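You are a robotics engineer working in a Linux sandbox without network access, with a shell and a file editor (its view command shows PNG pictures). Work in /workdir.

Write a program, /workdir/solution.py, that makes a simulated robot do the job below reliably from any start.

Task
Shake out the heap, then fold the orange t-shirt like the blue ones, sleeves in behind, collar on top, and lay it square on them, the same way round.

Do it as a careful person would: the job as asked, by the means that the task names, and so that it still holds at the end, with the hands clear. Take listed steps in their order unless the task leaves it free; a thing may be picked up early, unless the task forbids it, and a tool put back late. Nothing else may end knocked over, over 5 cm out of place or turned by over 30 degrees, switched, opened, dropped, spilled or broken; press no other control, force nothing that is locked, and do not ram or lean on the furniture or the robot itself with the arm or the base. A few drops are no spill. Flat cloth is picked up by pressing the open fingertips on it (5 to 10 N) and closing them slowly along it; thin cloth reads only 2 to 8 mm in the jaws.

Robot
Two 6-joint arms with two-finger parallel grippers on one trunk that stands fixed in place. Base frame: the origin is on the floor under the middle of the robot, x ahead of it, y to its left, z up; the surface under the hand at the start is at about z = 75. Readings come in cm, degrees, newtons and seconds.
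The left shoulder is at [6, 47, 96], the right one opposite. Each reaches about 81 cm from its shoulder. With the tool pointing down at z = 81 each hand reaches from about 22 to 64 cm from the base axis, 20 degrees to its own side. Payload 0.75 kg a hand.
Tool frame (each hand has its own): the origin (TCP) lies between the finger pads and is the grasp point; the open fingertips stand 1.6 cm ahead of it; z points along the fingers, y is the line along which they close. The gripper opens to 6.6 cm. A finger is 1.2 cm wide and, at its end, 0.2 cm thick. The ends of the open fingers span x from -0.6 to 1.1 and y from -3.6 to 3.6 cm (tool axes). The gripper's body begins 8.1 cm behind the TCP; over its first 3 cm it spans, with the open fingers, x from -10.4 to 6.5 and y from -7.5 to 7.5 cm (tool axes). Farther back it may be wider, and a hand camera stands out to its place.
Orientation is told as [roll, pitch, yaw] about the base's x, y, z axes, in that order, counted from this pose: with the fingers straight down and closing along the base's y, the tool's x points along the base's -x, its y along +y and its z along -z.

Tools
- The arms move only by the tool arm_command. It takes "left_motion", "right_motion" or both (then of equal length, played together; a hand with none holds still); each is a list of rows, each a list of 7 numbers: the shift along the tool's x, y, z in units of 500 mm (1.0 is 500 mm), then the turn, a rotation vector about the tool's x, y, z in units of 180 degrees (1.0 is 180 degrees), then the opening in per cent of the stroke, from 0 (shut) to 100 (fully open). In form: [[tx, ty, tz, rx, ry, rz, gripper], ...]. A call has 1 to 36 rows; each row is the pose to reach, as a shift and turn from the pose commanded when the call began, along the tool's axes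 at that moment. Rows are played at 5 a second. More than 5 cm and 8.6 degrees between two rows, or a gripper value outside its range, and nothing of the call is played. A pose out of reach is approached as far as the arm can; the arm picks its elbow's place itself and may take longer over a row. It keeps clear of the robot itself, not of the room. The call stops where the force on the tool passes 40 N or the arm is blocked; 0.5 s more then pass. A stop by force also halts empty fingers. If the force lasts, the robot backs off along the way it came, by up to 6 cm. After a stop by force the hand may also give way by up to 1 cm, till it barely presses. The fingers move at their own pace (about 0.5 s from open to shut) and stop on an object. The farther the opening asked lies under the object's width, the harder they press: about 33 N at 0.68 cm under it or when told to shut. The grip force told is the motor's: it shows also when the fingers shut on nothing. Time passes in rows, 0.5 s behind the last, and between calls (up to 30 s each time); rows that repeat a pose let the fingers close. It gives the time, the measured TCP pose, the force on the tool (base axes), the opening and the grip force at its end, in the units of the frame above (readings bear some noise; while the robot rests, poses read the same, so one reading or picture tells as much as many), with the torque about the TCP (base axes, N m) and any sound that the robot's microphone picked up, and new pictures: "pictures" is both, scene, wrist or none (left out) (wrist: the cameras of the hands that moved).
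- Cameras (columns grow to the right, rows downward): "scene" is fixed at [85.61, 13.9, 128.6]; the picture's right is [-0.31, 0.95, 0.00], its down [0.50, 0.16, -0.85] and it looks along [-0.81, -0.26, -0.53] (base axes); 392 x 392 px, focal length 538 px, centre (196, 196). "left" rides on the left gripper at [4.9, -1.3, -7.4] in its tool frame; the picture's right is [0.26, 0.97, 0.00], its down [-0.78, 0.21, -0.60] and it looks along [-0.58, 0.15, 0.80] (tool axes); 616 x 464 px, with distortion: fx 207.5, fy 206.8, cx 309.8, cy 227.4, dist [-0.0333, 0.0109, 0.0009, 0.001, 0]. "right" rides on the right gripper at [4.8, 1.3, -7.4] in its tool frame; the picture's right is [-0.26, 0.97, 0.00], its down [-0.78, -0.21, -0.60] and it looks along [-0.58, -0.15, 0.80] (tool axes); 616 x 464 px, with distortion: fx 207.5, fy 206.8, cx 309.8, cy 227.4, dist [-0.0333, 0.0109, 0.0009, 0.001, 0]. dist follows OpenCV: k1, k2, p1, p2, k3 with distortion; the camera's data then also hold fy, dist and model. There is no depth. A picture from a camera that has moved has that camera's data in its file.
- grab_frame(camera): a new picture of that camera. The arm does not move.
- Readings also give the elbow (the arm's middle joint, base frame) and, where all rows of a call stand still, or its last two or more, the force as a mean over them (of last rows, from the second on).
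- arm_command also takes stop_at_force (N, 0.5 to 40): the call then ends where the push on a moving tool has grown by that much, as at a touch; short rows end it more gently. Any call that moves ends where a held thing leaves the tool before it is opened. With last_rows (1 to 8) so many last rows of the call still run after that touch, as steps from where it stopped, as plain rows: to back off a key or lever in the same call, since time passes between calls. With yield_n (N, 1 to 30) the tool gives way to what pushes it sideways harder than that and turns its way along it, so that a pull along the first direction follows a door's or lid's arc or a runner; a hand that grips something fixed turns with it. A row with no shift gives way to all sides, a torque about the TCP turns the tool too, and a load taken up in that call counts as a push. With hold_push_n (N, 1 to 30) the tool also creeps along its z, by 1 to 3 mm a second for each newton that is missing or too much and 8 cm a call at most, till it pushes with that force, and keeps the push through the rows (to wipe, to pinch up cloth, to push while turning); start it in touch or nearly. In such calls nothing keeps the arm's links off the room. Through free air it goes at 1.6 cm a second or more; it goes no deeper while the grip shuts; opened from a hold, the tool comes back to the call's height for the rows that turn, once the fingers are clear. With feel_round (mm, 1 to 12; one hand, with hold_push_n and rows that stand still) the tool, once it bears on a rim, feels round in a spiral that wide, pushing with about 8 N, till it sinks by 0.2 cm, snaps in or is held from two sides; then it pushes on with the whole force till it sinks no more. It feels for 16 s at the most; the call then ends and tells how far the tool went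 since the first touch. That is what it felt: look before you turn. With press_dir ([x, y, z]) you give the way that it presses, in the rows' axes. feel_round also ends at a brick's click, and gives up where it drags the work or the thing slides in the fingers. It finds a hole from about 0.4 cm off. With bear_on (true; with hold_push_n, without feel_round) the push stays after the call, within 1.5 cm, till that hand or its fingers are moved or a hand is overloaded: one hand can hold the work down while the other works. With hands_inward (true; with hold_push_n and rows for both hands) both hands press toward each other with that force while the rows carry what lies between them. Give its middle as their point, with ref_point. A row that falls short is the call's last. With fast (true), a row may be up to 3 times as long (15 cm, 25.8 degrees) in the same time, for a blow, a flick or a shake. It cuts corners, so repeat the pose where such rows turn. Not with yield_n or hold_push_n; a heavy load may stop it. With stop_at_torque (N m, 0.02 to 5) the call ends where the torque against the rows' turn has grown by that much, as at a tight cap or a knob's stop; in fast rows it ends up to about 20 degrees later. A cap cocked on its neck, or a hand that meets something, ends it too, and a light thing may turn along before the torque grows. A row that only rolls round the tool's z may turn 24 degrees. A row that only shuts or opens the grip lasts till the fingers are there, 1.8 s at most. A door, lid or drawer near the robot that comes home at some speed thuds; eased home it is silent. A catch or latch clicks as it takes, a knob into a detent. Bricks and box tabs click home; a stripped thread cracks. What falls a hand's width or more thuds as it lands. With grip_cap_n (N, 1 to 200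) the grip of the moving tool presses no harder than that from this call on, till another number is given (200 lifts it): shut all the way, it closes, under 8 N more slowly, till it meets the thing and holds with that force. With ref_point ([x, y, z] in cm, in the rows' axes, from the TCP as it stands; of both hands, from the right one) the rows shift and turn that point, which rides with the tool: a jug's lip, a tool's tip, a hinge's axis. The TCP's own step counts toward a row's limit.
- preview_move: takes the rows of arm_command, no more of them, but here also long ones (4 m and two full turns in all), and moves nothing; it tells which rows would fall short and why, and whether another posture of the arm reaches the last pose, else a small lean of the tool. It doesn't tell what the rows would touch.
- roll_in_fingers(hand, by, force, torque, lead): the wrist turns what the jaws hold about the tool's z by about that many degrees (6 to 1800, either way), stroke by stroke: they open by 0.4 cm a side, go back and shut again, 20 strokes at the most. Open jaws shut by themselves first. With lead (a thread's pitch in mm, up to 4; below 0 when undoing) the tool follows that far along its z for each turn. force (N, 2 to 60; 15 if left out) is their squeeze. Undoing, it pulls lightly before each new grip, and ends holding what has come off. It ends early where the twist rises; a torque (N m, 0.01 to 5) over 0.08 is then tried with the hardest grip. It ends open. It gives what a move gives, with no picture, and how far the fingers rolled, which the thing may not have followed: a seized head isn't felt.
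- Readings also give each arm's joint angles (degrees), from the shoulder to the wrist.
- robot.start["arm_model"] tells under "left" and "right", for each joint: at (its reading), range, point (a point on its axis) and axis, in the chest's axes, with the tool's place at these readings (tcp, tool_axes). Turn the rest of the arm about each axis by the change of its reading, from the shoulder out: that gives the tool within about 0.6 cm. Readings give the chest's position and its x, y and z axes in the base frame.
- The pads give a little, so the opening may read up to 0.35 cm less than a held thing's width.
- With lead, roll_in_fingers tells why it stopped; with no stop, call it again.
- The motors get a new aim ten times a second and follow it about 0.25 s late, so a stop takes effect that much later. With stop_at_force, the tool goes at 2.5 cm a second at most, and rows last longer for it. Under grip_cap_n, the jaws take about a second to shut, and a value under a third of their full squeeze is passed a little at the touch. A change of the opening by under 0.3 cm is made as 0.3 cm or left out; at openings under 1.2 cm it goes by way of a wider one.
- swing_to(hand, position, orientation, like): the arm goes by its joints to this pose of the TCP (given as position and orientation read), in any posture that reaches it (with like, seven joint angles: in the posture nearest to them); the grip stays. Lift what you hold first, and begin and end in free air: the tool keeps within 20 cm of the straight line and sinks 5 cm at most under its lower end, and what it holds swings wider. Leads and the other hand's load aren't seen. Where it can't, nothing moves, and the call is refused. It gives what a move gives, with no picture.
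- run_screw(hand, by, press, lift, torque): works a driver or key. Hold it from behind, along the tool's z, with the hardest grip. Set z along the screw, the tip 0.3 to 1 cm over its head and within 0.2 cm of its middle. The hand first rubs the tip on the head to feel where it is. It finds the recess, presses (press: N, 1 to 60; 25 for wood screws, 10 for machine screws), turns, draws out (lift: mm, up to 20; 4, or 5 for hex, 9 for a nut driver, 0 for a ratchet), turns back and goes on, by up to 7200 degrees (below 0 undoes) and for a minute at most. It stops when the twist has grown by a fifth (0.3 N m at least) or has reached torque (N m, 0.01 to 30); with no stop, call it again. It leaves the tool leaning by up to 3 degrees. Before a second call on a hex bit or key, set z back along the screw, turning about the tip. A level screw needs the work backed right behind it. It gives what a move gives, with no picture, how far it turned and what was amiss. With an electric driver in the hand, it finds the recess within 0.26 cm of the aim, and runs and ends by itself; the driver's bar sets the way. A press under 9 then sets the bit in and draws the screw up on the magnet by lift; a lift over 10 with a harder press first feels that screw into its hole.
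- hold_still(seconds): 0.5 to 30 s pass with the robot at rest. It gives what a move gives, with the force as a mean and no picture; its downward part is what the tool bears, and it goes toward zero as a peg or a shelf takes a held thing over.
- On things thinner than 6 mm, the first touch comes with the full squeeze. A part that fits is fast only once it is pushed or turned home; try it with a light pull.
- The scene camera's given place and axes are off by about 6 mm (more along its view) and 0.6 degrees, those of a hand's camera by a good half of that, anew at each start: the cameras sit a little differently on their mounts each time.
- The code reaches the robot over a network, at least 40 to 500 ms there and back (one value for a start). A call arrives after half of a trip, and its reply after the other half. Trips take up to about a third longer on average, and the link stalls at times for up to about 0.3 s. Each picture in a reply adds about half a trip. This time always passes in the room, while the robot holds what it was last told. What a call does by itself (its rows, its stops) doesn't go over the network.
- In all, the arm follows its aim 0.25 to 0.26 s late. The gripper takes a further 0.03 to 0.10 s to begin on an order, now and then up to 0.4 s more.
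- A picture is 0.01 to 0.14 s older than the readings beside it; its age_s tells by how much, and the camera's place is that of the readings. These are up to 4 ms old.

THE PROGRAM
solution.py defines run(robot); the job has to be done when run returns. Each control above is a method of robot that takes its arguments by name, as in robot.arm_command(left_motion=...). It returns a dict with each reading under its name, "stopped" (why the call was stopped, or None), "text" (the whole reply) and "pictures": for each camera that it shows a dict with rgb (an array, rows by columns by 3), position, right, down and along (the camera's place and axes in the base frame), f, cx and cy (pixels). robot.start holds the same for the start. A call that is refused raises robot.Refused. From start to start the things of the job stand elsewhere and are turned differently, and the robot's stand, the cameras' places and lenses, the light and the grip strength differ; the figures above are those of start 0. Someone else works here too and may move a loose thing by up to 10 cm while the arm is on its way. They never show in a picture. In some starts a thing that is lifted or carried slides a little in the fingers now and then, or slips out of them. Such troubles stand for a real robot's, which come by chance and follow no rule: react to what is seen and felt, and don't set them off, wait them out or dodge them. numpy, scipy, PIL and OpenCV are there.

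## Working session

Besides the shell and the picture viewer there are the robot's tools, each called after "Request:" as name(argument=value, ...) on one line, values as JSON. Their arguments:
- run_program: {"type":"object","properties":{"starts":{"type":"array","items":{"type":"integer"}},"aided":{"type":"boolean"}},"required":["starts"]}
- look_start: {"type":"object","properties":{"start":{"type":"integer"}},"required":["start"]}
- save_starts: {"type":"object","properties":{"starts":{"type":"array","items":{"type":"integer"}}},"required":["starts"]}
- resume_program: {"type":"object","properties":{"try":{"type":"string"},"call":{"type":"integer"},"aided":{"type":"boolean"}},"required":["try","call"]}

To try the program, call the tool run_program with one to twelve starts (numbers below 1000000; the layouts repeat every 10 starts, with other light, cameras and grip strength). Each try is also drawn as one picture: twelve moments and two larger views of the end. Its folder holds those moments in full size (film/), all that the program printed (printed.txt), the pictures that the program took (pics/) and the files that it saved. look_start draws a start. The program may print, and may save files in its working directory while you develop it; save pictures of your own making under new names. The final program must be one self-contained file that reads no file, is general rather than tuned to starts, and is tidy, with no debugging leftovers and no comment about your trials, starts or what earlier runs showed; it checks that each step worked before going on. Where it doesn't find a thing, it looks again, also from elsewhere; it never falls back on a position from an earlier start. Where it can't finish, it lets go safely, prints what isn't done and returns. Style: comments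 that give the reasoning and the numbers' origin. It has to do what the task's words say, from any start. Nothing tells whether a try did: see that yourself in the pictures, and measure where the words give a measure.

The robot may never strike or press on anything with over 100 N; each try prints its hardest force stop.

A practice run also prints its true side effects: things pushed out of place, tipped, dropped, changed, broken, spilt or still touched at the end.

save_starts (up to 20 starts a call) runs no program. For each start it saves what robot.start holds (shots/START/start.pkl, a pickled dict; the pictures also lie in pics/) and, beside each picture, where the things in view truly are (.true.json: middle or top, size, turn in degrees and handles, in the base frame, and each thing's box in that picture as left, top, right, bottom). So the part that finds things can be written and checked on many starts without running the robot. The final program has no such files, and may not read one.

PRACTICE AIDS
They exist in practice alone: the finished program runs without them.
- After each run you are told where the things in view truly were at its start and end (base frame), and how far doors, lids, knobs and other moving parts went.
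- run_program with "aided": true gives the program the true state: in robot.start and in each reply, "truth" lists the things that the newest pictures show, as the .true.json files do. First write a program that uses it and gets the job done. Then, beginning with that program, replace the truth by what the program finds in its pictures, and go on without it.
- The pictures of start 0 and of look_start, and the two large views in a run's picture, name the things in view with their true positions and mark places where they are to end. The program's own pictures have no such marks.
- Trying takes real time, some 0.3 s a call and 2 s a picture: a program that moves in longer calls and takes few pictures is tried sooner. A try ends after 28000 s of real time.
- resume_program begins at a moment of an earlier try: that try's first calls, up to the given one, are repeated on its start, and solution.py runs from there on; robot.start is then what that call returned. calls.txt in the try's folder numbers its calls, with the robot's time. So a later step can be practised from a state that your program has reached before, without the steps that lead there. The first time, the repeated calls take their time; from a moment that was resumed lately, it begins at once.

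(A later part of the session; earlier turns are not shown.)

View /workdir/pics/a.png

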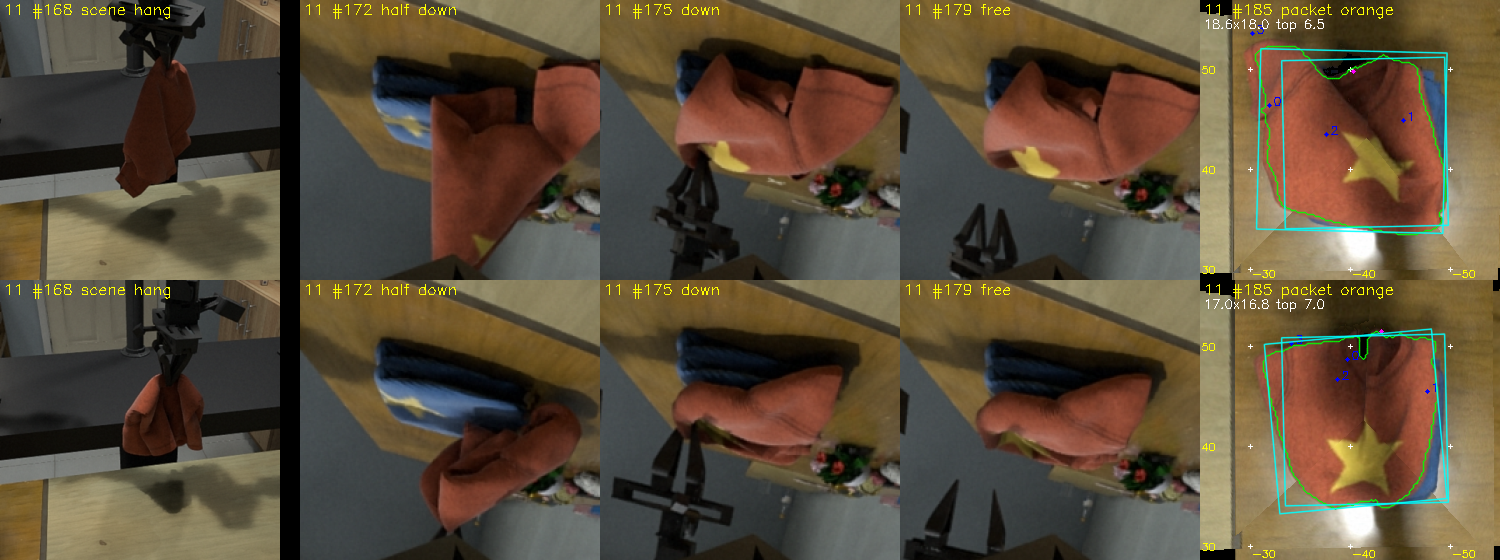

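```bash
cd /workdir; ls; ls dev; wc -l src/*; cat src/10_geom* src/20_vision* src/25_colour*
```

```text
dev
pics
runs
shots
solution.py
src
start0
M_007_start0.pkl
M_007_start2.pkl
M_007_start9.pkl
ba.py
ba2.py
ba3.py
cal_007_start0.pkl
cal_007_start2.pkl
cal_007_start9.pkl
carry.py
common.py
dbg.py
e1.py
e2.py
e3.py
e4.py
e5.py
fake.py
hook.py
kin.py
last.sh
lib0.py
lib1.py
mk.sh
orth.py
prim.py
show.py
t1.py
t10.py
t11.py
t12.py
t2.py
t3.py
t4.py
t5.py
t6.py
t7.py
t8.py
t9.py
top.py
true_007_start0.pkl
true_007_start9.pkl
viz.py
x1.py
x10.py
x11.py
x2.py
x3.py
x4.py
x5.py
x6.py
x7.py
x8.py
x9.py
y1.py
y2.py
y3.py
y4.py
y5.py
  199 src/10_geom.py
   95 src/20_vision.py
   78 src/25_colour.py
  142 src/27_shirt.py
   32 src/28_packet.py
   91 src/30_calib.py
   96 src/40_body.py
  159 src/45_hands.py
  277 src/50_job.py
 1169 total
import itertools
from dataclasses import dataclass, replace

import cv2
import numpy as np
from scipy import ndimage
from scipy.spatial import cKDTree
from scipy.spatial.transform import Rotation

HANDS = ("left", "right")
SIDE = {"left": 1, "right": -1}
OTHER = {"left": "right", "right": "left"}
TABLE_Z = 75.0
TIP = 1.6       # the fingertips stand this far ahead of the TCP
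STROKE = 6.6    # opening of the gripper at 100 per cent
UP = np.array([0.0, 0.0, 1.0])
TOOL_DOWN = np.diag([-1.0, 1.0, -1.0])


class Trouble(Exception):
    """A step did not work; the caller looks again and decides anew."""


# ---------------------------------------------------------------- geometry

def unit(v):
    v = np.asarray(v, float)
    return v / np.linalg.norm(v, axis=-1, keepdims=True)


def heading(degrees):
    return np.array([np.cos(np.radians(degrees)), np.sin(np.radians(degrees))])


def azimuth(v):
    return float(np.degrees(np.arctan2(v[1], v[0])))


def wrap(degrees):
    return (degrees + 180.0) % 360.0 - 180.0


def turn(rotvec):
    return cv2.Rodrigues(np.asarray(rotvec, float))[0]


def rotvec(matrix):
    return Rotation.from_matrix(matrix).as_rotvec()


def at(xy, height):
    """The point over xy at this height above the table."""
    return np.array([xy[0], xy[1], TABLE_Z + height])


def attitude(yaw, lean=0.0, toward=0.0):
    """Tool axes: fingers down and yawed, then leaning toward an azimuth."""
    dx, dy = heading(toward)
    return (turn(np.radians(lean) * np.array([dy, -dx, 0.0]))
            @ turn(np.radians(yaw) * UP) @ TOOL_DOWN)


@dataclass(frozen=True)
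class Pose:
    """Place and axes of a TCP, and the opening of its fingers in cm."""
    p: np.ndarray
    axes: np.ndarray
    opening: float = 0.0

    def moved(self, shift):
        return replace(self, p=self.p + np.asarray(shift, float))

    def opened(self, opening):
        return replace(self, opening=opening)

    @property
    def tip(self):
        return self.p + TIP * self.axes[:, 2]


def tip_pose(tip, axes, opening=0.0):
    """The pose that puts the point between the fingertips at tip."""
    return Pose(np.asarray(tip, float) - TIP * axes[:, 2], axes, opening)


def swing(a, b):
    """The shortest turn, as a rotation vector, that takes direction a to b."""
    axis = np.cross(a, b)
    return axis * np.arctan2(np.linalg.norm(axis), a @ b) / (np.linalg.norm(axis) + 1e-12)


def blend(a, b, part, long_way=False):
    """The pose this part of the way from a to b; the wrist may roll the long way round."""
    lean = swing(a.axes[:, 2], b.axes[:, 2])
    roll = rotvec((turn(lean) @ a.axes).T @ b.axes)[2]
    if long_way:
        roll -= np.copysign(2 * np.pi, roll)
    return tip_pose(a.tip + part * (b.tip - a.tip),
                    turn(part * lean) @ a.axes @ turn(part * roll * UP),
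                    a.opening + part * (b.opening - a.opening))


class Arm:
    """Kinematics of one arm, with the errors that its readings leave out.

    errors holds six joint offsets, a turn and a shift of the camera on its
    mount (tool axes) and a shift of the arm's foot; radians and cm.
    """

    ERROR_SPREAD = np.r_[np.radians([1.2, 0.6, 0.8, 3, 3, 3]), np.radians([0.35] * 3),
                         [0.25] * 3, 0.8, 0.8, 0.3]

    def __init__(self, model, chest, chest_axes):
        to_base = np.array(chest_axes, float).T
        self.joints = [i for i, axis in enumerate(model["axis"]) if any(axis)]
        self.rest = np.radians(model["at"])[self.joints]
        self.limits = np.radians(model["range"])[self.joints]
        self.points = np.array(model["point"])[self.joints] @ to_base.T + chest
        self.directions = unit(np.array(model["axis"])[self.joints] @ to_base.T)
        self.tcp = to_base @ model["tcp"] + chest
        self.tool = turn(rotvec(to_base @ np.array(model["tool_axes"]).T))
        self.shoulder = self.points[1]
        self.hand_length = np.linalg.norm(self.tcp - self.points[4])
        self.length = (np.linalg.norm(self.points[2] - self.points[1])
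                       + np.linalg.norm(self.points[4] - self.points[2]))
        self.errors = np.zeros(len(self.ERROR_SPREAD))

    def forward(self, q):
        """TCP, tool axes and each joint's point and direction at these angles."""
        r, t = np.eye(3), np.zeros(3)
        points, directions = [], []
        for point, direction, angle in zip(self.points, self.directions, q - self.rest):
            points.append(r @ point + t)
            directions.append(r @ direction)
            step = turn(direction * angle)
            t, r = t + r @ (point - step @ point), r @ step
        return r @ self.tcp + t, r @ self.tool, np.array(points), np.array(directions)

    def inverse(self, p, axes, q):
        """Angles near q that give this pose (damped least squares), or None."""
        for _ in range(40):
            here, tool, points, directions = self.forward(q)
            miss = np.r_[p - here, 20 * cv2.Rodrigues(axes @ tool.T)[0].ravel()]
            if np.linalg.norm(miss) < 0.02:
                return q
            jac = np.vstack([np.cross(directions, here - points).T, 20 * directions.T])
            step = jac.T @ np.linalg.solve(jac @ jac.T + 0.3 * np.eye(6), miss)
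            q = q + step * min(1.0, 0.4 / np.abs(step).max())
        return None

    def readings_for(self, pose, q):
        """The joint readings at which the hand truly has this pose, or None."""
        offsets = self.errors[:6]
        q = self.inverse(pose.p - self.errors[12:], pose.axes, q + offsets)
        if q is None:
            return None
        q = q - offsets
        inside = (q > self.limits[:, 0] + 0.03) & (q < self.limits[:, 1] - 0.03)
        return q if inside.all() else None

    def corrected(self, q, p, axes):
        """Where a frame on the hand truly is that reads as p, axes at angles q."""
        read_p, read_axes = self.forward(q)[:2]
        true_p, true_axes = self.forward(q + self.errors[:6])[:2]
        change = true_axes @ read_axes.T
        return true_p + self.errors[12:] + change @ (p - read_p), change @ axes

    def reaches(self, pose):
        """Whether the pose leaves 1.5 cm of stretch and 8 degrees of wrist bend to spare."""
        wrist = pose.p - self.hand_length * pose.axes[:, 2] - self.shoulder
        distance = np.linalg.norm(wrist)
        if distance > self.length - 1.5:
            return False
        # Upper arm and forearm are equally long, and the elbow is up.
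        rise = np.arcsin(wrist[2] / distance) - np.arccos(distance / self.length)
        forearm = np.r_[np.cos(rise) * unit(wrist[:2]), np.sin(rise)]
        return forearm @ pose.axes[:, 2] > np.cos(self.limits[4, 1] - np.radians(8))

    def eased(self, pose):
        """The pose, leaned away from the shoulder about the fingertips as far as reach needs."""
        if self.reaches(pose):
            return pose
        full = swing(pose.axes[:, 2], unit(pose.tip - self.shoulder))
        low, high = 0.0, 1.0
        for _ in range(9):
            part = (low + high) / 2
            if self.reaches(tip_pose(pose.tip, turn(part * full) @ pose.axes)):
                high = part
            else:
                low = part
        return tip_pose(pose.tip, turn(high * full) @ pose.axes, pose.opening)

    def posture(self, pose):
        """Joint readings for the pose with the wrist rolled either way, or None."""
        for roll in (0.0, 2.0, -2.0):
            q = self.readings_for(pose, np.r_[self.rest[:5], roll])
            if q is not None:
                return q
        return None


# ---------------------------------------------------------------- pictures

class Grid:
    """A map of the table seen from above: x runs up the rows, y to the left."""

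    def __init__(self, x_range, y_range, per_cm):
        self.far, self.left, self.per_cm = x_range[1], y_range[1], per_cm
        xs = np.arange(x_range[1], x_range[0], -1 / per_cm)
        ys = np.arange(y_range[1], y_range[0], -1 / per_cm)
        self.xy = np.stack(np.meshgrid(xs, ys, indexing="ij"), -1)
        self.shape = self.xy.shape[:2]

    def place(self, pixels):
        """Table coordinates of (column, row) pairs."""
        return np.array([self.far, self.left]) - np.asarray(pixels, float)[..., ::-1] / self.per_cm

    def pixel(self, xy):
        return ((np.array([self.far, self.left]) - xy) * self.per_cm)[..., ::-1]

    def sample(self, image, xy):
        columns, rows = np.moveaxis(self.pixel(np.asarray(xy, float)), -1, 0)
        return ndimage.map_coordinates(image.astype(np.float32), [rows, columns],
                                       order=1, mode="nearest")

    def draw(self, polygon):
        image = np.zeros(self.shape, np.uint8)
        cv2.fillPoly(image, [np.round(16 * self.pixel(polygon)).astype(np.int32)], 1, shift=4)
        return image > 0

    def distance(self, mask):
        """Distance in cm from the mask's outline, below zero inside it."""
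        def outside(m):
            return cv2.distanceTransform((~m).astype(np.uint8), cv2.DIST_L2, 5)
        return (outside(mask) - outside(~mask)) / self.per_cm


# The area that both arms work in, with a margin for what lies about it.
MAP = Grid((14, 72), (-72, 48), 5)

# The part of a hand's picture that its shut fingers hide, with a margin, as
# shares of the picture's width and height.
FINGERS = np.array([[0.503, 0.37], [0.32, 0.41], [0.18, 0.49], [0.14, 0.80], [0.04, 1.0],
                    [0.97, 1.0], [0.87, 0.80], [0.83, 0.49], [0.69, 0.41]])


class View:
    """One picture of a hand's camera and the arm's angles when it was taken."""

    def __init__(self, picture, arm, angles):
        self.rgb = picture["rgb"]
        self.colours = colours(self.rgb)
        self.arm, self.angles = arm, angles
        self.lens = np.array([[picture["f"], 0, picture["cx"]],
                              [0, picture.get("fy", picture["f"]), picture["cy"]], [0, 0, 1]])
        self.dist = np.array(picture.get("dist", np.zeros(5)), float)
        self.read_p = np.array(picture["position"], float)
        self.read_axes = turn(rotvec(np.array([picture[k] for k in ("right", "down", "along")]).T))
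        self.clear = np.ones(self.rgb.shape[:2], np.uint8)
        cv2.fillPoly(self.clear, [np.int32(FINGERS * self.clear.shape[::-1])], 0)
        self.locate()

    def locate(self):
        """Take up the arm's present calibration."""
        tool = self.arm.forward(self.angles)[1]
        errors = self.arm.errors
        self.p, self.axes = self.arm.corrected(self.angles, self.read_p + tool @ errors[9:12],
                                               turn(tool @ errors[6:9]) @ self.read_axes)

    def pixels(self, points):
        """Where points show in the picture; far outside it if they don't."""
        x, y, z = np.moveaxis((points - self.p) @ self.axes, -1, 0)
        x, y = x / np.maximum(z, 1e-3), y / np.maximum(z, 1e-3)
        r2 = np.minimum(x * x + y * y, 9.0)
        k1, k2, p1, p2, k3 = self.dist
        gain = 1 + r2 * (k1 + r2 * (k2 + r2 * k3))
        bent = np.stack([x * gain + 2 * p1 * x * y + p2 * (r2 + 2 * x * x),
                         y * gain + p1 * (r2 + 2 * y * y) + 2 * p2 * x * y], -1)
        bent[r2 > 5] = -9
        return bent * np.diag(self.lens)[:2] + self.lens[:2, 2]

    def from_above(self, images, height=0.0, grid=MAP):
        """Per-pixel images of this view, laid onto the level plane at a height."""
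        points = np.dstack([grid.xy, np.full(grid.shape, TABLE_Z + height)])
        where = self.pixels(points).astype(np.float32)
        return [cv2.remap(np.float32(image), where, None, cv2.INTER_LINEAR) for image in images]

    def slant(self, grid=MAP):
        """Tangent of the angle from the vertical at which each map cell is seen."""
        return np.linalg.norm(grid.xy - self.p[:2], axis=-1) / (self.p[2] - TABLE_Z)

    def rays_to(self, xy):
        """Directions, in the camera's axes, to these places on the table."""
        return unit((np.c_[xy, np.full(len(xy), TABLE_Z)] - self.p) @ self.axes)


# ---------------------------------------------------------------- colours
# Log ratios of the channels don't change with shade or exposure. As (red over
# green, blue over green), the orange cloth is about (0.65, -0.3), pale wood
# (0.05, -0.3), brown wood (0.27, -0.75), the yellow print (0.1, -0.85) and the
# blue cloth (-0.45, 0.4); a camera's cast shifts them all by about 0.05.

def colours(rgb):
    """Masks of orange, yellow, blue, wood, and of what is dark or grey as the robot is."""
    red, green, blue = cv2.split(np.log(cv2.GaussianBlur(np.float32(rgb), (0, 0), 0.7) + 2))
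    r, b = red - green, blue - green
    dark = np.maximum(red, blue) < np.log(35)
    # Both woods give 0.06 on this scale and the cloth 0.65; the limit lies midway.
    warm = (r + 0.45 * (b + 0.3) > 0.36) & (b > -0.7) & ~dark
    # The blurred rim of a red thing on wood would pass for orange.
    red_thing = cv2.erode(np.uint8(warm & (b > -0.1)), np.ones((3, 3)))
    orange = warm & (b < -0.1) & (cv2.dilate(red_thing, np.ones((9, 9))) == 0)
    return {"orange": orange,
            "yellow": (b < -0.48) & (r < 0.2) & ~dark,
            "blue": (b - r > 0.3) & (b > 0.1) & ~dark,
            "wood": (b < -0.13) & (b > -1.1) & (r > -0.1) & (r < 0.4) & ~warm & ~dark,
            "dull": dark | ((np.abs(r) < 0.15) & (np.abs(b - 0.03) < 0.15))}


def largest_piece(mask):
    """The largest connected part of a mask, with its holes filled."""
    labels, count = ndimage.label(mask)
    if not count:
        return mask
    return ndimage.binary_fill_holes(labels == 1 + np.bincount(labels.ravel())[1:].argmax())


def disc(radius):
    size = 2 * round(radius * MAP.per_cm) + 1
    return cv2.getStructuringElement(cv2.MORPH_ELLIPSE, (size, size))


def area(mask):
    return mask.sum() / MAP.per_cm ** 2


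class Sight:
    """What several views together show on a level plane.

    A thing's picture spills over the table behind it, another way in each
    view, so its outline is what all views that see a place agree on.
    """

    def __init__(self, views, height=0.5):
        self.views = views
        names = ("orange", "yellow", "blue", "wood")
        self.votes = {name: np.zeros(MAP.shape) for name in names}
        self.covered, self.seen = np.zeros(MAP.shape), np.zeros(MAP.shape)
        for view in views:
            clear, dull, *masks = view.from_above(
                [view.clear, view.colours["dull"], *(view.colours[name] for name in names)], height)
            covered = (clear > 0.99) & (view.slant() < 1.5)
            self.covered += covered
            # Where an arm is in the way, this view has no vote.
            seen = covered & (dull < 0.5)
            self.seen += seen
            for name, mask in zip(names, masks):
                self.votes[name] += seen & (mask > 0.5)

    def piece(self, colour):
        """Outline of the largest garment of this colour, with its print."""
        votes = self.votes[colour]
        mask = (votes > 0) & (votes >= self.seen)
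        return largest_piece(cv2.morphologyEx(np.uint8(mask), cv2.MORPH_OPEN, disc(0.3)) > 0)

    def print_on(self, colour):
        """The yellow print: what all views call yellow within that garment's hull."""
        cloth = self.piece(colour)
        if not cloth.any():
            return cloth
        hull = MAP.draw(cv2.convexHull(np.float32(MAP.xy[cloth]))[:, 0])
        return largest_piece(hull & (self.seen > 0) & (self.votes["yellow"] >= self.seen))
```

```bash
cd /workdir; cat src/27_shirt* src/28_packet* src/40_body*
```

```text
# ---------------------------------------------------------------- the shirt

@dataclass(frozen=True)
class Frame:
    """Axes on the table: u points to a garment's collar, v to the left of that."""
    origin: np.ndarray
    angle: float

    @property
    def u(self):
        return heading(self.angle)

    @property
    def v(self):
        return heading(self.angle + 90)

    def place(self, uv):
        return self.origin + np.asarray(uv, float) @ np.array([self.u, self.v])

    def local(self, xy):
        return (np.asarray(xy, float) - self.origin) @ np.array([self.u, self.v]).T


# Half the outline of the shirt laid flat, as (u, v) in cm from the middle
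# between the collar's tips: nape, collar's tip, shoulder seam, the cuff's upper
# and lower corners, armpit, the hem's corner.
HALF_SHIRT = np.array([[-1.6, 0], [-1.3, 2.4], [0, 4.2], [-3.1, 10.8], [-9.3, 20.3],
                       [-15.4, 16.3], [-14.0, 12.4], [-33.5, 12.4]])
SHIRT = np.vstack([HALF_SHIRT, HALF_SHIRT[:0:-1] * [1, -1]])
LENGTH = 33.5
SHIRT_AREA = cv2.contourArea(np.float32(SHIRT))


def outline(mask):
    """Table coordinates along the mask's outline."""
    contours = cv2.findContours(np.uint8(mask), cv2.RETR_EXTERNAL, cv2.CHAIN_APPROX_NONE)[0]
    return MAP.place(max(contours, key=len)[:, 0])


def along_polygon(polygon):
    """Points about 1 cm apart on a polygon's sides, and the outward normals there."""
    points, normals = [], []
    for a, b in zip(polygon, np.roll(polygon, -1, 0)):
        count = round(np.linalg.norm(b - a))
        points += [a + (b - a) * (i + 0.5) / count for i in range(count)]
        normals += [unit([(b - a)[1], (a - b)[0]])] * count
    return np.array(points), np.array(normals)


class Lay:
    """How the shirt lies: the flat pattern, placed so that most of its edge meets the outline.

    A folded-over part only takes away from the outline, so the cloth has to
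    lie inside the pattern, while the pattern may well stand out beyond it.
    """

    EDGE, NORMALS = along_polygon(SHIRT)

    def __init__(self, sight):
        self.mask = sight.piece("orange")
        self.cloth = MAP.xy[self.mask]
        self.distance = cv2.GaussianBlur(MAP.distance(self.mask), (0, 0), 2)
        self.outward = -np.dstack(np.gradient(self.distance)) * MAP.per_cm
        self.frame = max((self.refined(frame) for frame in self.guesses()), key=self.score)
        self.matched, self.off = self.meets(self.frame)[:2]
        pattern = MAP.draw(self.frame.place(SHIRT))
        self.overlap = area(pattern & self.mask) / area(pattern | self.mask)
        inner = MAP.distance(self.mask) < -1.0
        self.face_up = area(inner & (sight.votes["yellow"] > 0.5 * sight.seen)) > 3

    def guesses(self):
        """The best few placings of a coarse search over all turns and shifts."""
        centre = self.cloth.mean(0)
        grid = Grid(centre[0] + np.array([-45, 45]), centre[1] + np.array([-45, 45]), 1.5)
        cloth = MAP.sample(self.mask, grid.xy)
        # Summed over the pattern, the Laplacian gives the length of shared edge.
        worth = 0.2 * cloth - 5.5 * cv2.Laplacian(cv2.GaussianBlur(cloth, (0, 0), 1.5), -1)
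        small = Grid((-24, 24), (-24, 24), 1.5)
        found = []
        for angle in range(0, 360, 5):
            frame = Frame(0.5 * LENGTH * heading(angle), angle)
            scores = cv2.matchTemplate(worth, np.float32(small.draw(frame.place(SHIRT))), cv2.TM_CCORR)
            _, score, _, corner = cv2.minMaxLoc(scores)
            found.append((score, Frame(frame.origin + grid.place(corner) - 24, angle)))
        return [frame for _, frame in sorted(found, key=lambda f: -f[0])[:16]]

    def meets(self, frame):
        """For each point of the pattern's edge: how well the outline runs there, and how far off."""
        points = frame.place(self.EDGE)
        normals = frame.place(self.NORMALS) - frame.origin
        off = MAP.sample(self.distance, points)
        facing = sum(MAP.sample(self.outward[..., i], points) * normals[:, i] for i in range(2))
        return np.exp(-(off / 1.3) ** 2) * np.clip(2 * facing - 1, 0, 1), off, points, normals

    def refined(self, frame):
        for _ in range(12):
            weight, off, points, normals = self.meets(frame)
            arms = points - frame.origin
            jac = np.c_[normals, arms[:, 0] * normals[:, 1] - arms[:, 1] * normals[:, 0]]
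            step = np.linalg.solve(jac.T @ (weight[:, None] * jac) + np.diag([1, 1, 100]),
                                   -jac.T @ (weight * off))
            frame = Frame(frame.origin + step[:2], wrap(frame.angle + np.degrees(step[2])))
        return frame

    def score(self, frame):
        beyond = self.mask & (MAP.distance(MAP.draw(frame.place(SHIRT))) > 1.0)
        return self.meets(frame)[0].sum() - 0.3 * area(beyond)

    def edge_at(self, uv, outward):
        """The place where the outline crosses the line through uv in this direction."""
        steps = np.arange(-4, 4, 0.1)
        line = self.frame.place(uv + steps[:, None] * unit(outward))
        inside = np.flatnonzero(MAP.sample(self.distance, line) < 0)
        if not len(inside):
            raise Trouble("the shirt's edge is not where its pattern has it")
        return line[inside[-1]]

    def shows(self, u, v):
        """Whether the outline follows the pattern round both (u, v) and (u, -v)."""
        near = [np.linalg.norm(self.EDGE - (u, side * v), axis=1) < 2.5 for side in (1, -1)]
        return (self.score(self.frame) > 38 and self.overlap > 0.5
                and all(np.abs(self.off[part]).mean() < 1.6 for part in near))

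    @property
    def shows_shoulders(self):
        return self.shows(-2.5, 9.5)

    @property
    def shows_hem(self):
        return self.shows(-LENGTH, 10.5)

    @property
    def flat(self):
        """The body has to match closely; the sleeves are tubes and may droop a little."""
        sleeve = np.abs(self.EDGE[:, 1]) > 12.5
        return (self.overlap > 0.89 and np.abs(self.off[~sleeve]).max() < 2.2
                and np.abs(self.off[sleeve]).max() < 4.0)

    def near(self, centre):
        return np.linalg.norm(self.frame.place((-LENGTH / 2, 0)) - centre) < 4.5


class Packet:
    """A folded shirt that lies face up: its height, its axes and its outline.

    The print lies next to the fold, so it tells which end has the collar. The
    views agree on it only at its true height, which gives that height.
    """

    def __init__(self, views, colour, heights):
        sights = [Sight(views, height) for height in heights]
        prints = [sight.print_on(colour) for sight in sights]
        best = int(np.argmax([area(mask) for mask in prints]))
        if area(prints[best]) < 10:
            raise Trouble(f"no print shows on the {colour} shirt")
        self.top = heights[best]
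        # Its edges are rounded, and stand out most 1 cm under the top.
        both = np.uint8(Sight(views, self.top - 1).piece(colour) | prints[best])
        self.mask = largest_piece(cv2.morphologyEx(both, cv2.MORPH_CLOSE, disc(1.4)) > 0)
        cloth, star = MAP.xy[self.mask], MAP.xy[prints[best]].mean(0)
        toward = azimuth(cloth.mean(0) - star)
        # Of all turns, the one in which the outline fills its box best.
        frames = [Frame(cloth.mean(0), toward + off) for off in np.arange(-40, 40)]
        frame = min(frames, key=lambda f: np.prod(np.diff(self.bounds(f), axis=0)))
        low, high = self.bounds(frame)
        self.frame, self.size = Frame(frame.place((low + high) / 2), frame.angle), high - low
        self.star = self.frame.local(star)

    def bounds(self, frame):
        """Lower and upper (u, v) of the box round it, less bumps of 1 % of its area."""
        low, high = np.percentile(frame.local(MAP.xy[self.mask][::3]), [1, 99], axis=0)
        return np.array([low, high]) + np.outer([-0.02, 0.02], high - low)


# ---------------------------------------------------------------- moving

class Body:
    """Both arms. Moves are planned in true places and sent in the readings' terms."""

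    def __init__(self, robot):
        self.robot, self.reply = robot, robot.start
        self.arms = {hand: Arm(self.reply["arm_model"][hand], self.reply["chest position"],
                               self.reply["chest axes"]) for hand in HANDS}
        self.opening = {hand: self.width(hand) for hand in HANDS}

    def width(self, hand):
        return self.reply[hand + "_gripper_width"]

    def angles(self, hand):
        return np.radians(self.reply[hand + "_joint angles"])[self.arms[hand].joints]

    def pose(self, hand):
        """Where the hand truly is, with the opening that it was last told."""
        arm, q = self.arms[hand], self.angles(hand)
        p, axes = arm.forward(q + arm.errors[:6])[:2]
        return Pose(p + arm.errors[12:], axes, self.opening[hand])

    def rows(self, hand, way, counts, long_way):
        """Readings (place, axes, opening) along a way; None if a joint would pass its limit."""
        arm, q = self.arms[hand], self.angles(hand)
        result = []
        for leg, (a, b, count) in enumerate(zip(way, way[1:], counts)):
            for part in np.arange(1, count + 1) / count:
                pose = arm.eased(blend(a, b, part, long_way and leg == 0))
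                q = arm.readings_for(pose, q)
                if q is None:
                    return None
                result.append((*arm.forward(q)[:2], pose.opening))
        return result

    def plan(self, ways, step, fast):
        """Rows of equal number for the hands, each within the limits of one row."""
        ways = {hand: [self.pose(hand), *way] for hand, way in ways.items()}
        degrees = 25.0 if fast else 8.4
        counts = np.full(len(next(iter(ways.values()))) - 1, 12)
        long_way = {hand: self.rows(hand, way, counts, False) is None for hand, way in ways.items()}
        for attempt in range(8):
            rows = {hand: self.rows(hand, way, counts, long_way[hand]) for hand, way in ways.items()}
            size = np.zeros(counts.sum())
            for hand, poses in rows.items():
                if poses is None:
                    raise Trouble(f"the {hand} hand cannot reach {np.round(ways[hand][-1].tip)}")
                start = self.arms[hand].forward(self.angles(hand))
                for i, (a, b) in enumerate(zip([start, *poses], poses)):
                    size[i] = max(size[i], np.linalg.norm(b[0] - a[0]) / step,
                                  np.degrees(np.linalg.norm(rotvec(a[1].T @ b[1]))) / degrees)
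            worst = np.maximum.reduceat(size, np.cumsum(counts) - counts)
            if attempt and worst.max() <= 1:
                return rows
            needed = np.clip(np.ceil(counts * worst), 1, 90).astype(int)
            counts = np.maximum(counts, needed) if attempt else needed
        raise Trouble("the way has a jump in it")

    def play(self, rows, **options):
        """Send rows that are given from the present pose; a call takes 36 at the most."""
        origin = {hand: self.arms[hand].forward(self.angles(hand)) for hand in rows}
        for first in range(0, len(next(iter(rows.values()))), 36):
            motions = {}
            for hand, poses in rows.items():
                p0, axes0 = origin[hand][:2]
                batch = poses[first:first + 36]
                motions[hand + "_motion"] = [
                    np.r_[axes0.T @ (p - p0) / 50, rotvec(axes0.T @ axes) / np.pi,
                          np.clip(100 * opening / STROKE, 0, 100)].tolist()
                    for p, axes, opening in batch]
                origin[hand], self.opening[hand] = batch[-1], batch[-1][2]
            self.reply = self.robot.arm_command(**motions, pictures="none", **options)
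            if self.reply["stopped"] or "out of reach" in self.reply["text"]:
                raise Trouble(f"a move was cut short ({self.reply['stopped'] or 'out of reach'})")

    def move(self, ways, step=4.8, rest=0, fast=False):
        """Take the hands through their poses together, step cm to a row of 0.2 s.

        Each move starts from the measured pose, so it also makes up for the
        sag and lag that the last one left.
        """
        rows = self.plan(ways, step, fast)
        self.play({hand: poses + poses[-1:] * rest for hand, poses in rows.items()},
                  **({"fast": True} if fast else {}))

    def grip(self, openings, **options):
        """Keep the hands where they are and run their fingers through these openings."""
        self.play({hand: [(*self.arms[hand].forward(self.angles(hand))[:2], o) for o in steps]
                   for hand, steps in openings.items()}, **options)

    def view(self, hand):
        picture = self.robot.grab_frame(camera=hand)["pictures"][hand]
        return View(picture, self.arms[hand], self.angles(hand))
```

```bash
cd /workdir; cat src/45_hands*
```

```text
# ---------------------------------------------------------------- hands on cloth

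# Corners of the gripper's rails, camera and motor housing, from the fingertips.
BULK = np.array([[x, sign * y, -9.7] for x, y in ((3.5, 7.5), (-3.5, 7.5), (6.5, 3), (-10.4, 3))
                 for sign in (1, -1)])
STAND_X, STAND_Z = 17.8, 86.5   # the robot's stand ends at x = 17.3 and z = 83.3
EMPTY = 0.1      # shut on nothing the jaws read 0.0, on two layers 0.2


def bulk(pose):
    return pose.tip + BULK @ pose.axes.T


def yaw_of(axes):
    """The yaw of a tool attitude, whichever way it leans."""
    return azimuth(-(turn(swing(axes[:, 2], -UP)) @ axes)[:, 0])


@dataclass(frozen=True)
class Bite:
    """A pinch across an edge: one finger depth cm inside it, the other outside."""
    edge: np.ndarray
    inward: float
    depth: float = 2.2
    opening: float = 3.4


class Hands(Body):
    """Looking at cloth, and picking it up and putting it down."""

    @staticmethod
    def mirrored(hand, x, y, z, yaw, lean, toward):
        """A pose given for the right hand, or its mirror image for the left."""
        m = -SIDE[hand]
        return Pose(np.array([x, m * y, z], float), attitude(m * yaw, lean, m * toward))

    def parked(self, hand):
        return self.mirrored(hand, 30, -36, 108, 30, 10, 30)

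    def alone(self, ways):
        """These ways, and for a hand that has none, one that takes it aside."""
        legs = len(next(iter(ways.values())))
        return {hand: ways.get(hand, [self.parked(hand)] * legs) for hand in HANDS}

    def overlook(self, hand, xy, yaw, distance=35, least=12):
        """A pose that points at a place from above, leaning no more than reach needs."""
        arm = self.arms[hand]
        toward = azimuth(xy - arm.shoulder[:2])
        for lean in range(least, 80, 3):
            axes = attitude(yaw, lean, toward)
            pose = tip_pose(at(xy, 0) - distance * axes[:, 2], axes)
            if arm.reaches(pose):
                break
        return pose

    def views_from(self, poses):
        self.move({hand: [pose] for hand, pose in poses.items()}, rest=1)
        return [self.view(hand) for hand in poses]

    def survey(self, centre, size=1.0):
        """Four views round a place. The fingers leave each camera a strip 25 cm deep."""
        views = []
        for spots in ({"left": ((10, 6), -15), "right": ((-10, -6), 15)},
                      {"left": ((0, 13), -105), "right": ((0, -13), 105)}):
            views += self.views_from({hand: self.overlook(hand, centre + size * np.array(shift), yaw)
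                                      for hand, (shift, yaw) in spots.items()})
        return views

    def fits(self, hand, pose, partner=None):
        """Whether a hand can work at this pose, clear of table, stand and partner hand."""
        arm = self.arms[hand]
        if not (arm.reaches(pose) and arm.reaches(pose.moved(4 * UP))):
            return False
        if bulk(pose)[:, 2].min() < TABLE_Z + 4:
            return False
        if partner is not None:
            gap = partner - pose.tip[:2]
            if ((bulk(pose)[:, :2] - pose.tip[:2]) @ unit(gap)).max() > np.linalg.norm(gap) / 2 - 1.2:
                return False
        q = arm.posture(pose)
        if q is None:
            return False
        # The robot guards its stand by its own readings.
        x, _, z = bulk(Pose(*arm.forward(q)[:2])).T
        return not ((x < STAND_X) & (z < STAND_Z)).any()

    def stance(self, hand, bite, partner=None, height=0.0, slack=45):
        """The open hand's pose for a bite, and the way that its outer finger closes.

        It leans only about the closing line, so that both fingertips touch.
        """
        ahead = azimuth(bite.edge - self.arms[hand].shoulder[:2] if partner is None
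                        else partner - bite.edge)
        options = [(abs(off) + 0.5 * abs(lean) + 0.15 * abs(wrap(bite.inward + off + side - ahead)),
                    bite.inward + off, side, lean)
                   for off in range(-slack, slack + 1, 15) for side in (90, -90)
                   for lean in range(-25, 36, 5)]
        for _, inward, side, lean in sorted(options):
            middle = bite.edge + heading(inward) * (bite.depth - bite.opening / 2)
            pose = tip_pose(at(middle, height), attitude(inward + side, lean, inward + side), bite.opening)
            if self.fits(hand, pose, partner):
                return pose, heading(inward)
        raise Trouble(f"the {hand} hand cannot pinch at {np.round(bite.edge)}")

    def pinch(self, stances, clearance=4.0, alone=False):
        """Press the open fingertips down, shut them along the cloth and lift it a little."""
        ways = {hand: [pose.moved((clearance + 5) * UP), pose.moved(clearance * UP)]
                for hand, (pose, _) in stances.items()}
        self.move(self.alone(ways) if alone else ways)
        self.move({hand: [pose.moved(UP)] for hand, (pose, _) in stances.items()}, step=2.5)
        # Told 6 N, the soft joints give 7 to 10.
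        self.grip({hand: [pose.opening] * 4 for hand, (pose, _) in stances.items()}, hold_push_n=6)
        # The outer finger goes 70 % of the way, so that it gathers the very edge.
        rows, held = {}, {}
        for hand, (pose, inward) in stances.items():
            p, axes = self.arms[hand].forward(self.angles(hand))[:2]
            shift = np.r_[0.2 * pose.opening * inward, 0]
            parts = np.minimum(np.arange(1, 8) / 6, 1)
            rows[hand] = [(p + part * shift, axes, (1 - part) * pose.opening) for part in parts]
            held[hand] = pose.moved(shift).opened(0.0)
        self.play(rows)
        self.move({hand: [pose.moved(3 * UP)] for hand, pose in held.items()})
        self.check_hold(held)
        return held

    def check_hold(self, hands):
        for hand in hands:
            if self.width(hand) < EMPTY:
                raise Trouble(f"the {hand} hand has no cloth")

    def carry(self, ways, **options):
        self.move(ways, **options)
        self.check_hold(ways)

    def shake(self, hands):
        """Two sharp dips of 8 cm, which let folds that cling fall open."""
        self.carry({hand: [self.pose(hand).moved(-8 * dip * UP) for dip in (1, 1, 0, 0) * 2]
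                    for hand in hands}, step=14, fast=True, rest=2)

    def turn_over(self, held, ends, apex):
        """Carry pinched edges over in an arc to their end poses.

        The arc is lower than a half circle, so the fold rolls and nothing is dragged.
        """
        ways = {hand: [] for hand in held}
        for part in np.arange(1, 7) / 6:
            along = (part + (1 - np.cos(np.pi * part)) / 2) / 2
            for hand, way in ways.items():
                pose = blend(held[hand].moved(2 * UP), ends[hand], along)
                way.append(pose.moved((apex - 2) * np.sin(np.pi * part) * UP))
        self.carry(ways, step=3, rest=1)

    def let_go(self, aways, opening=3.0):
        """Open, stroke the pinched edge down the way it should fall, and rise."""
        self.grip({hand: [opening] for hand in aways})
        self.move({hand: [self.pose(hand).moved(np.r_[away, rise]) for rise in (1.5, 8)]
                   for hand, away in aways.items()}, step=3)
```

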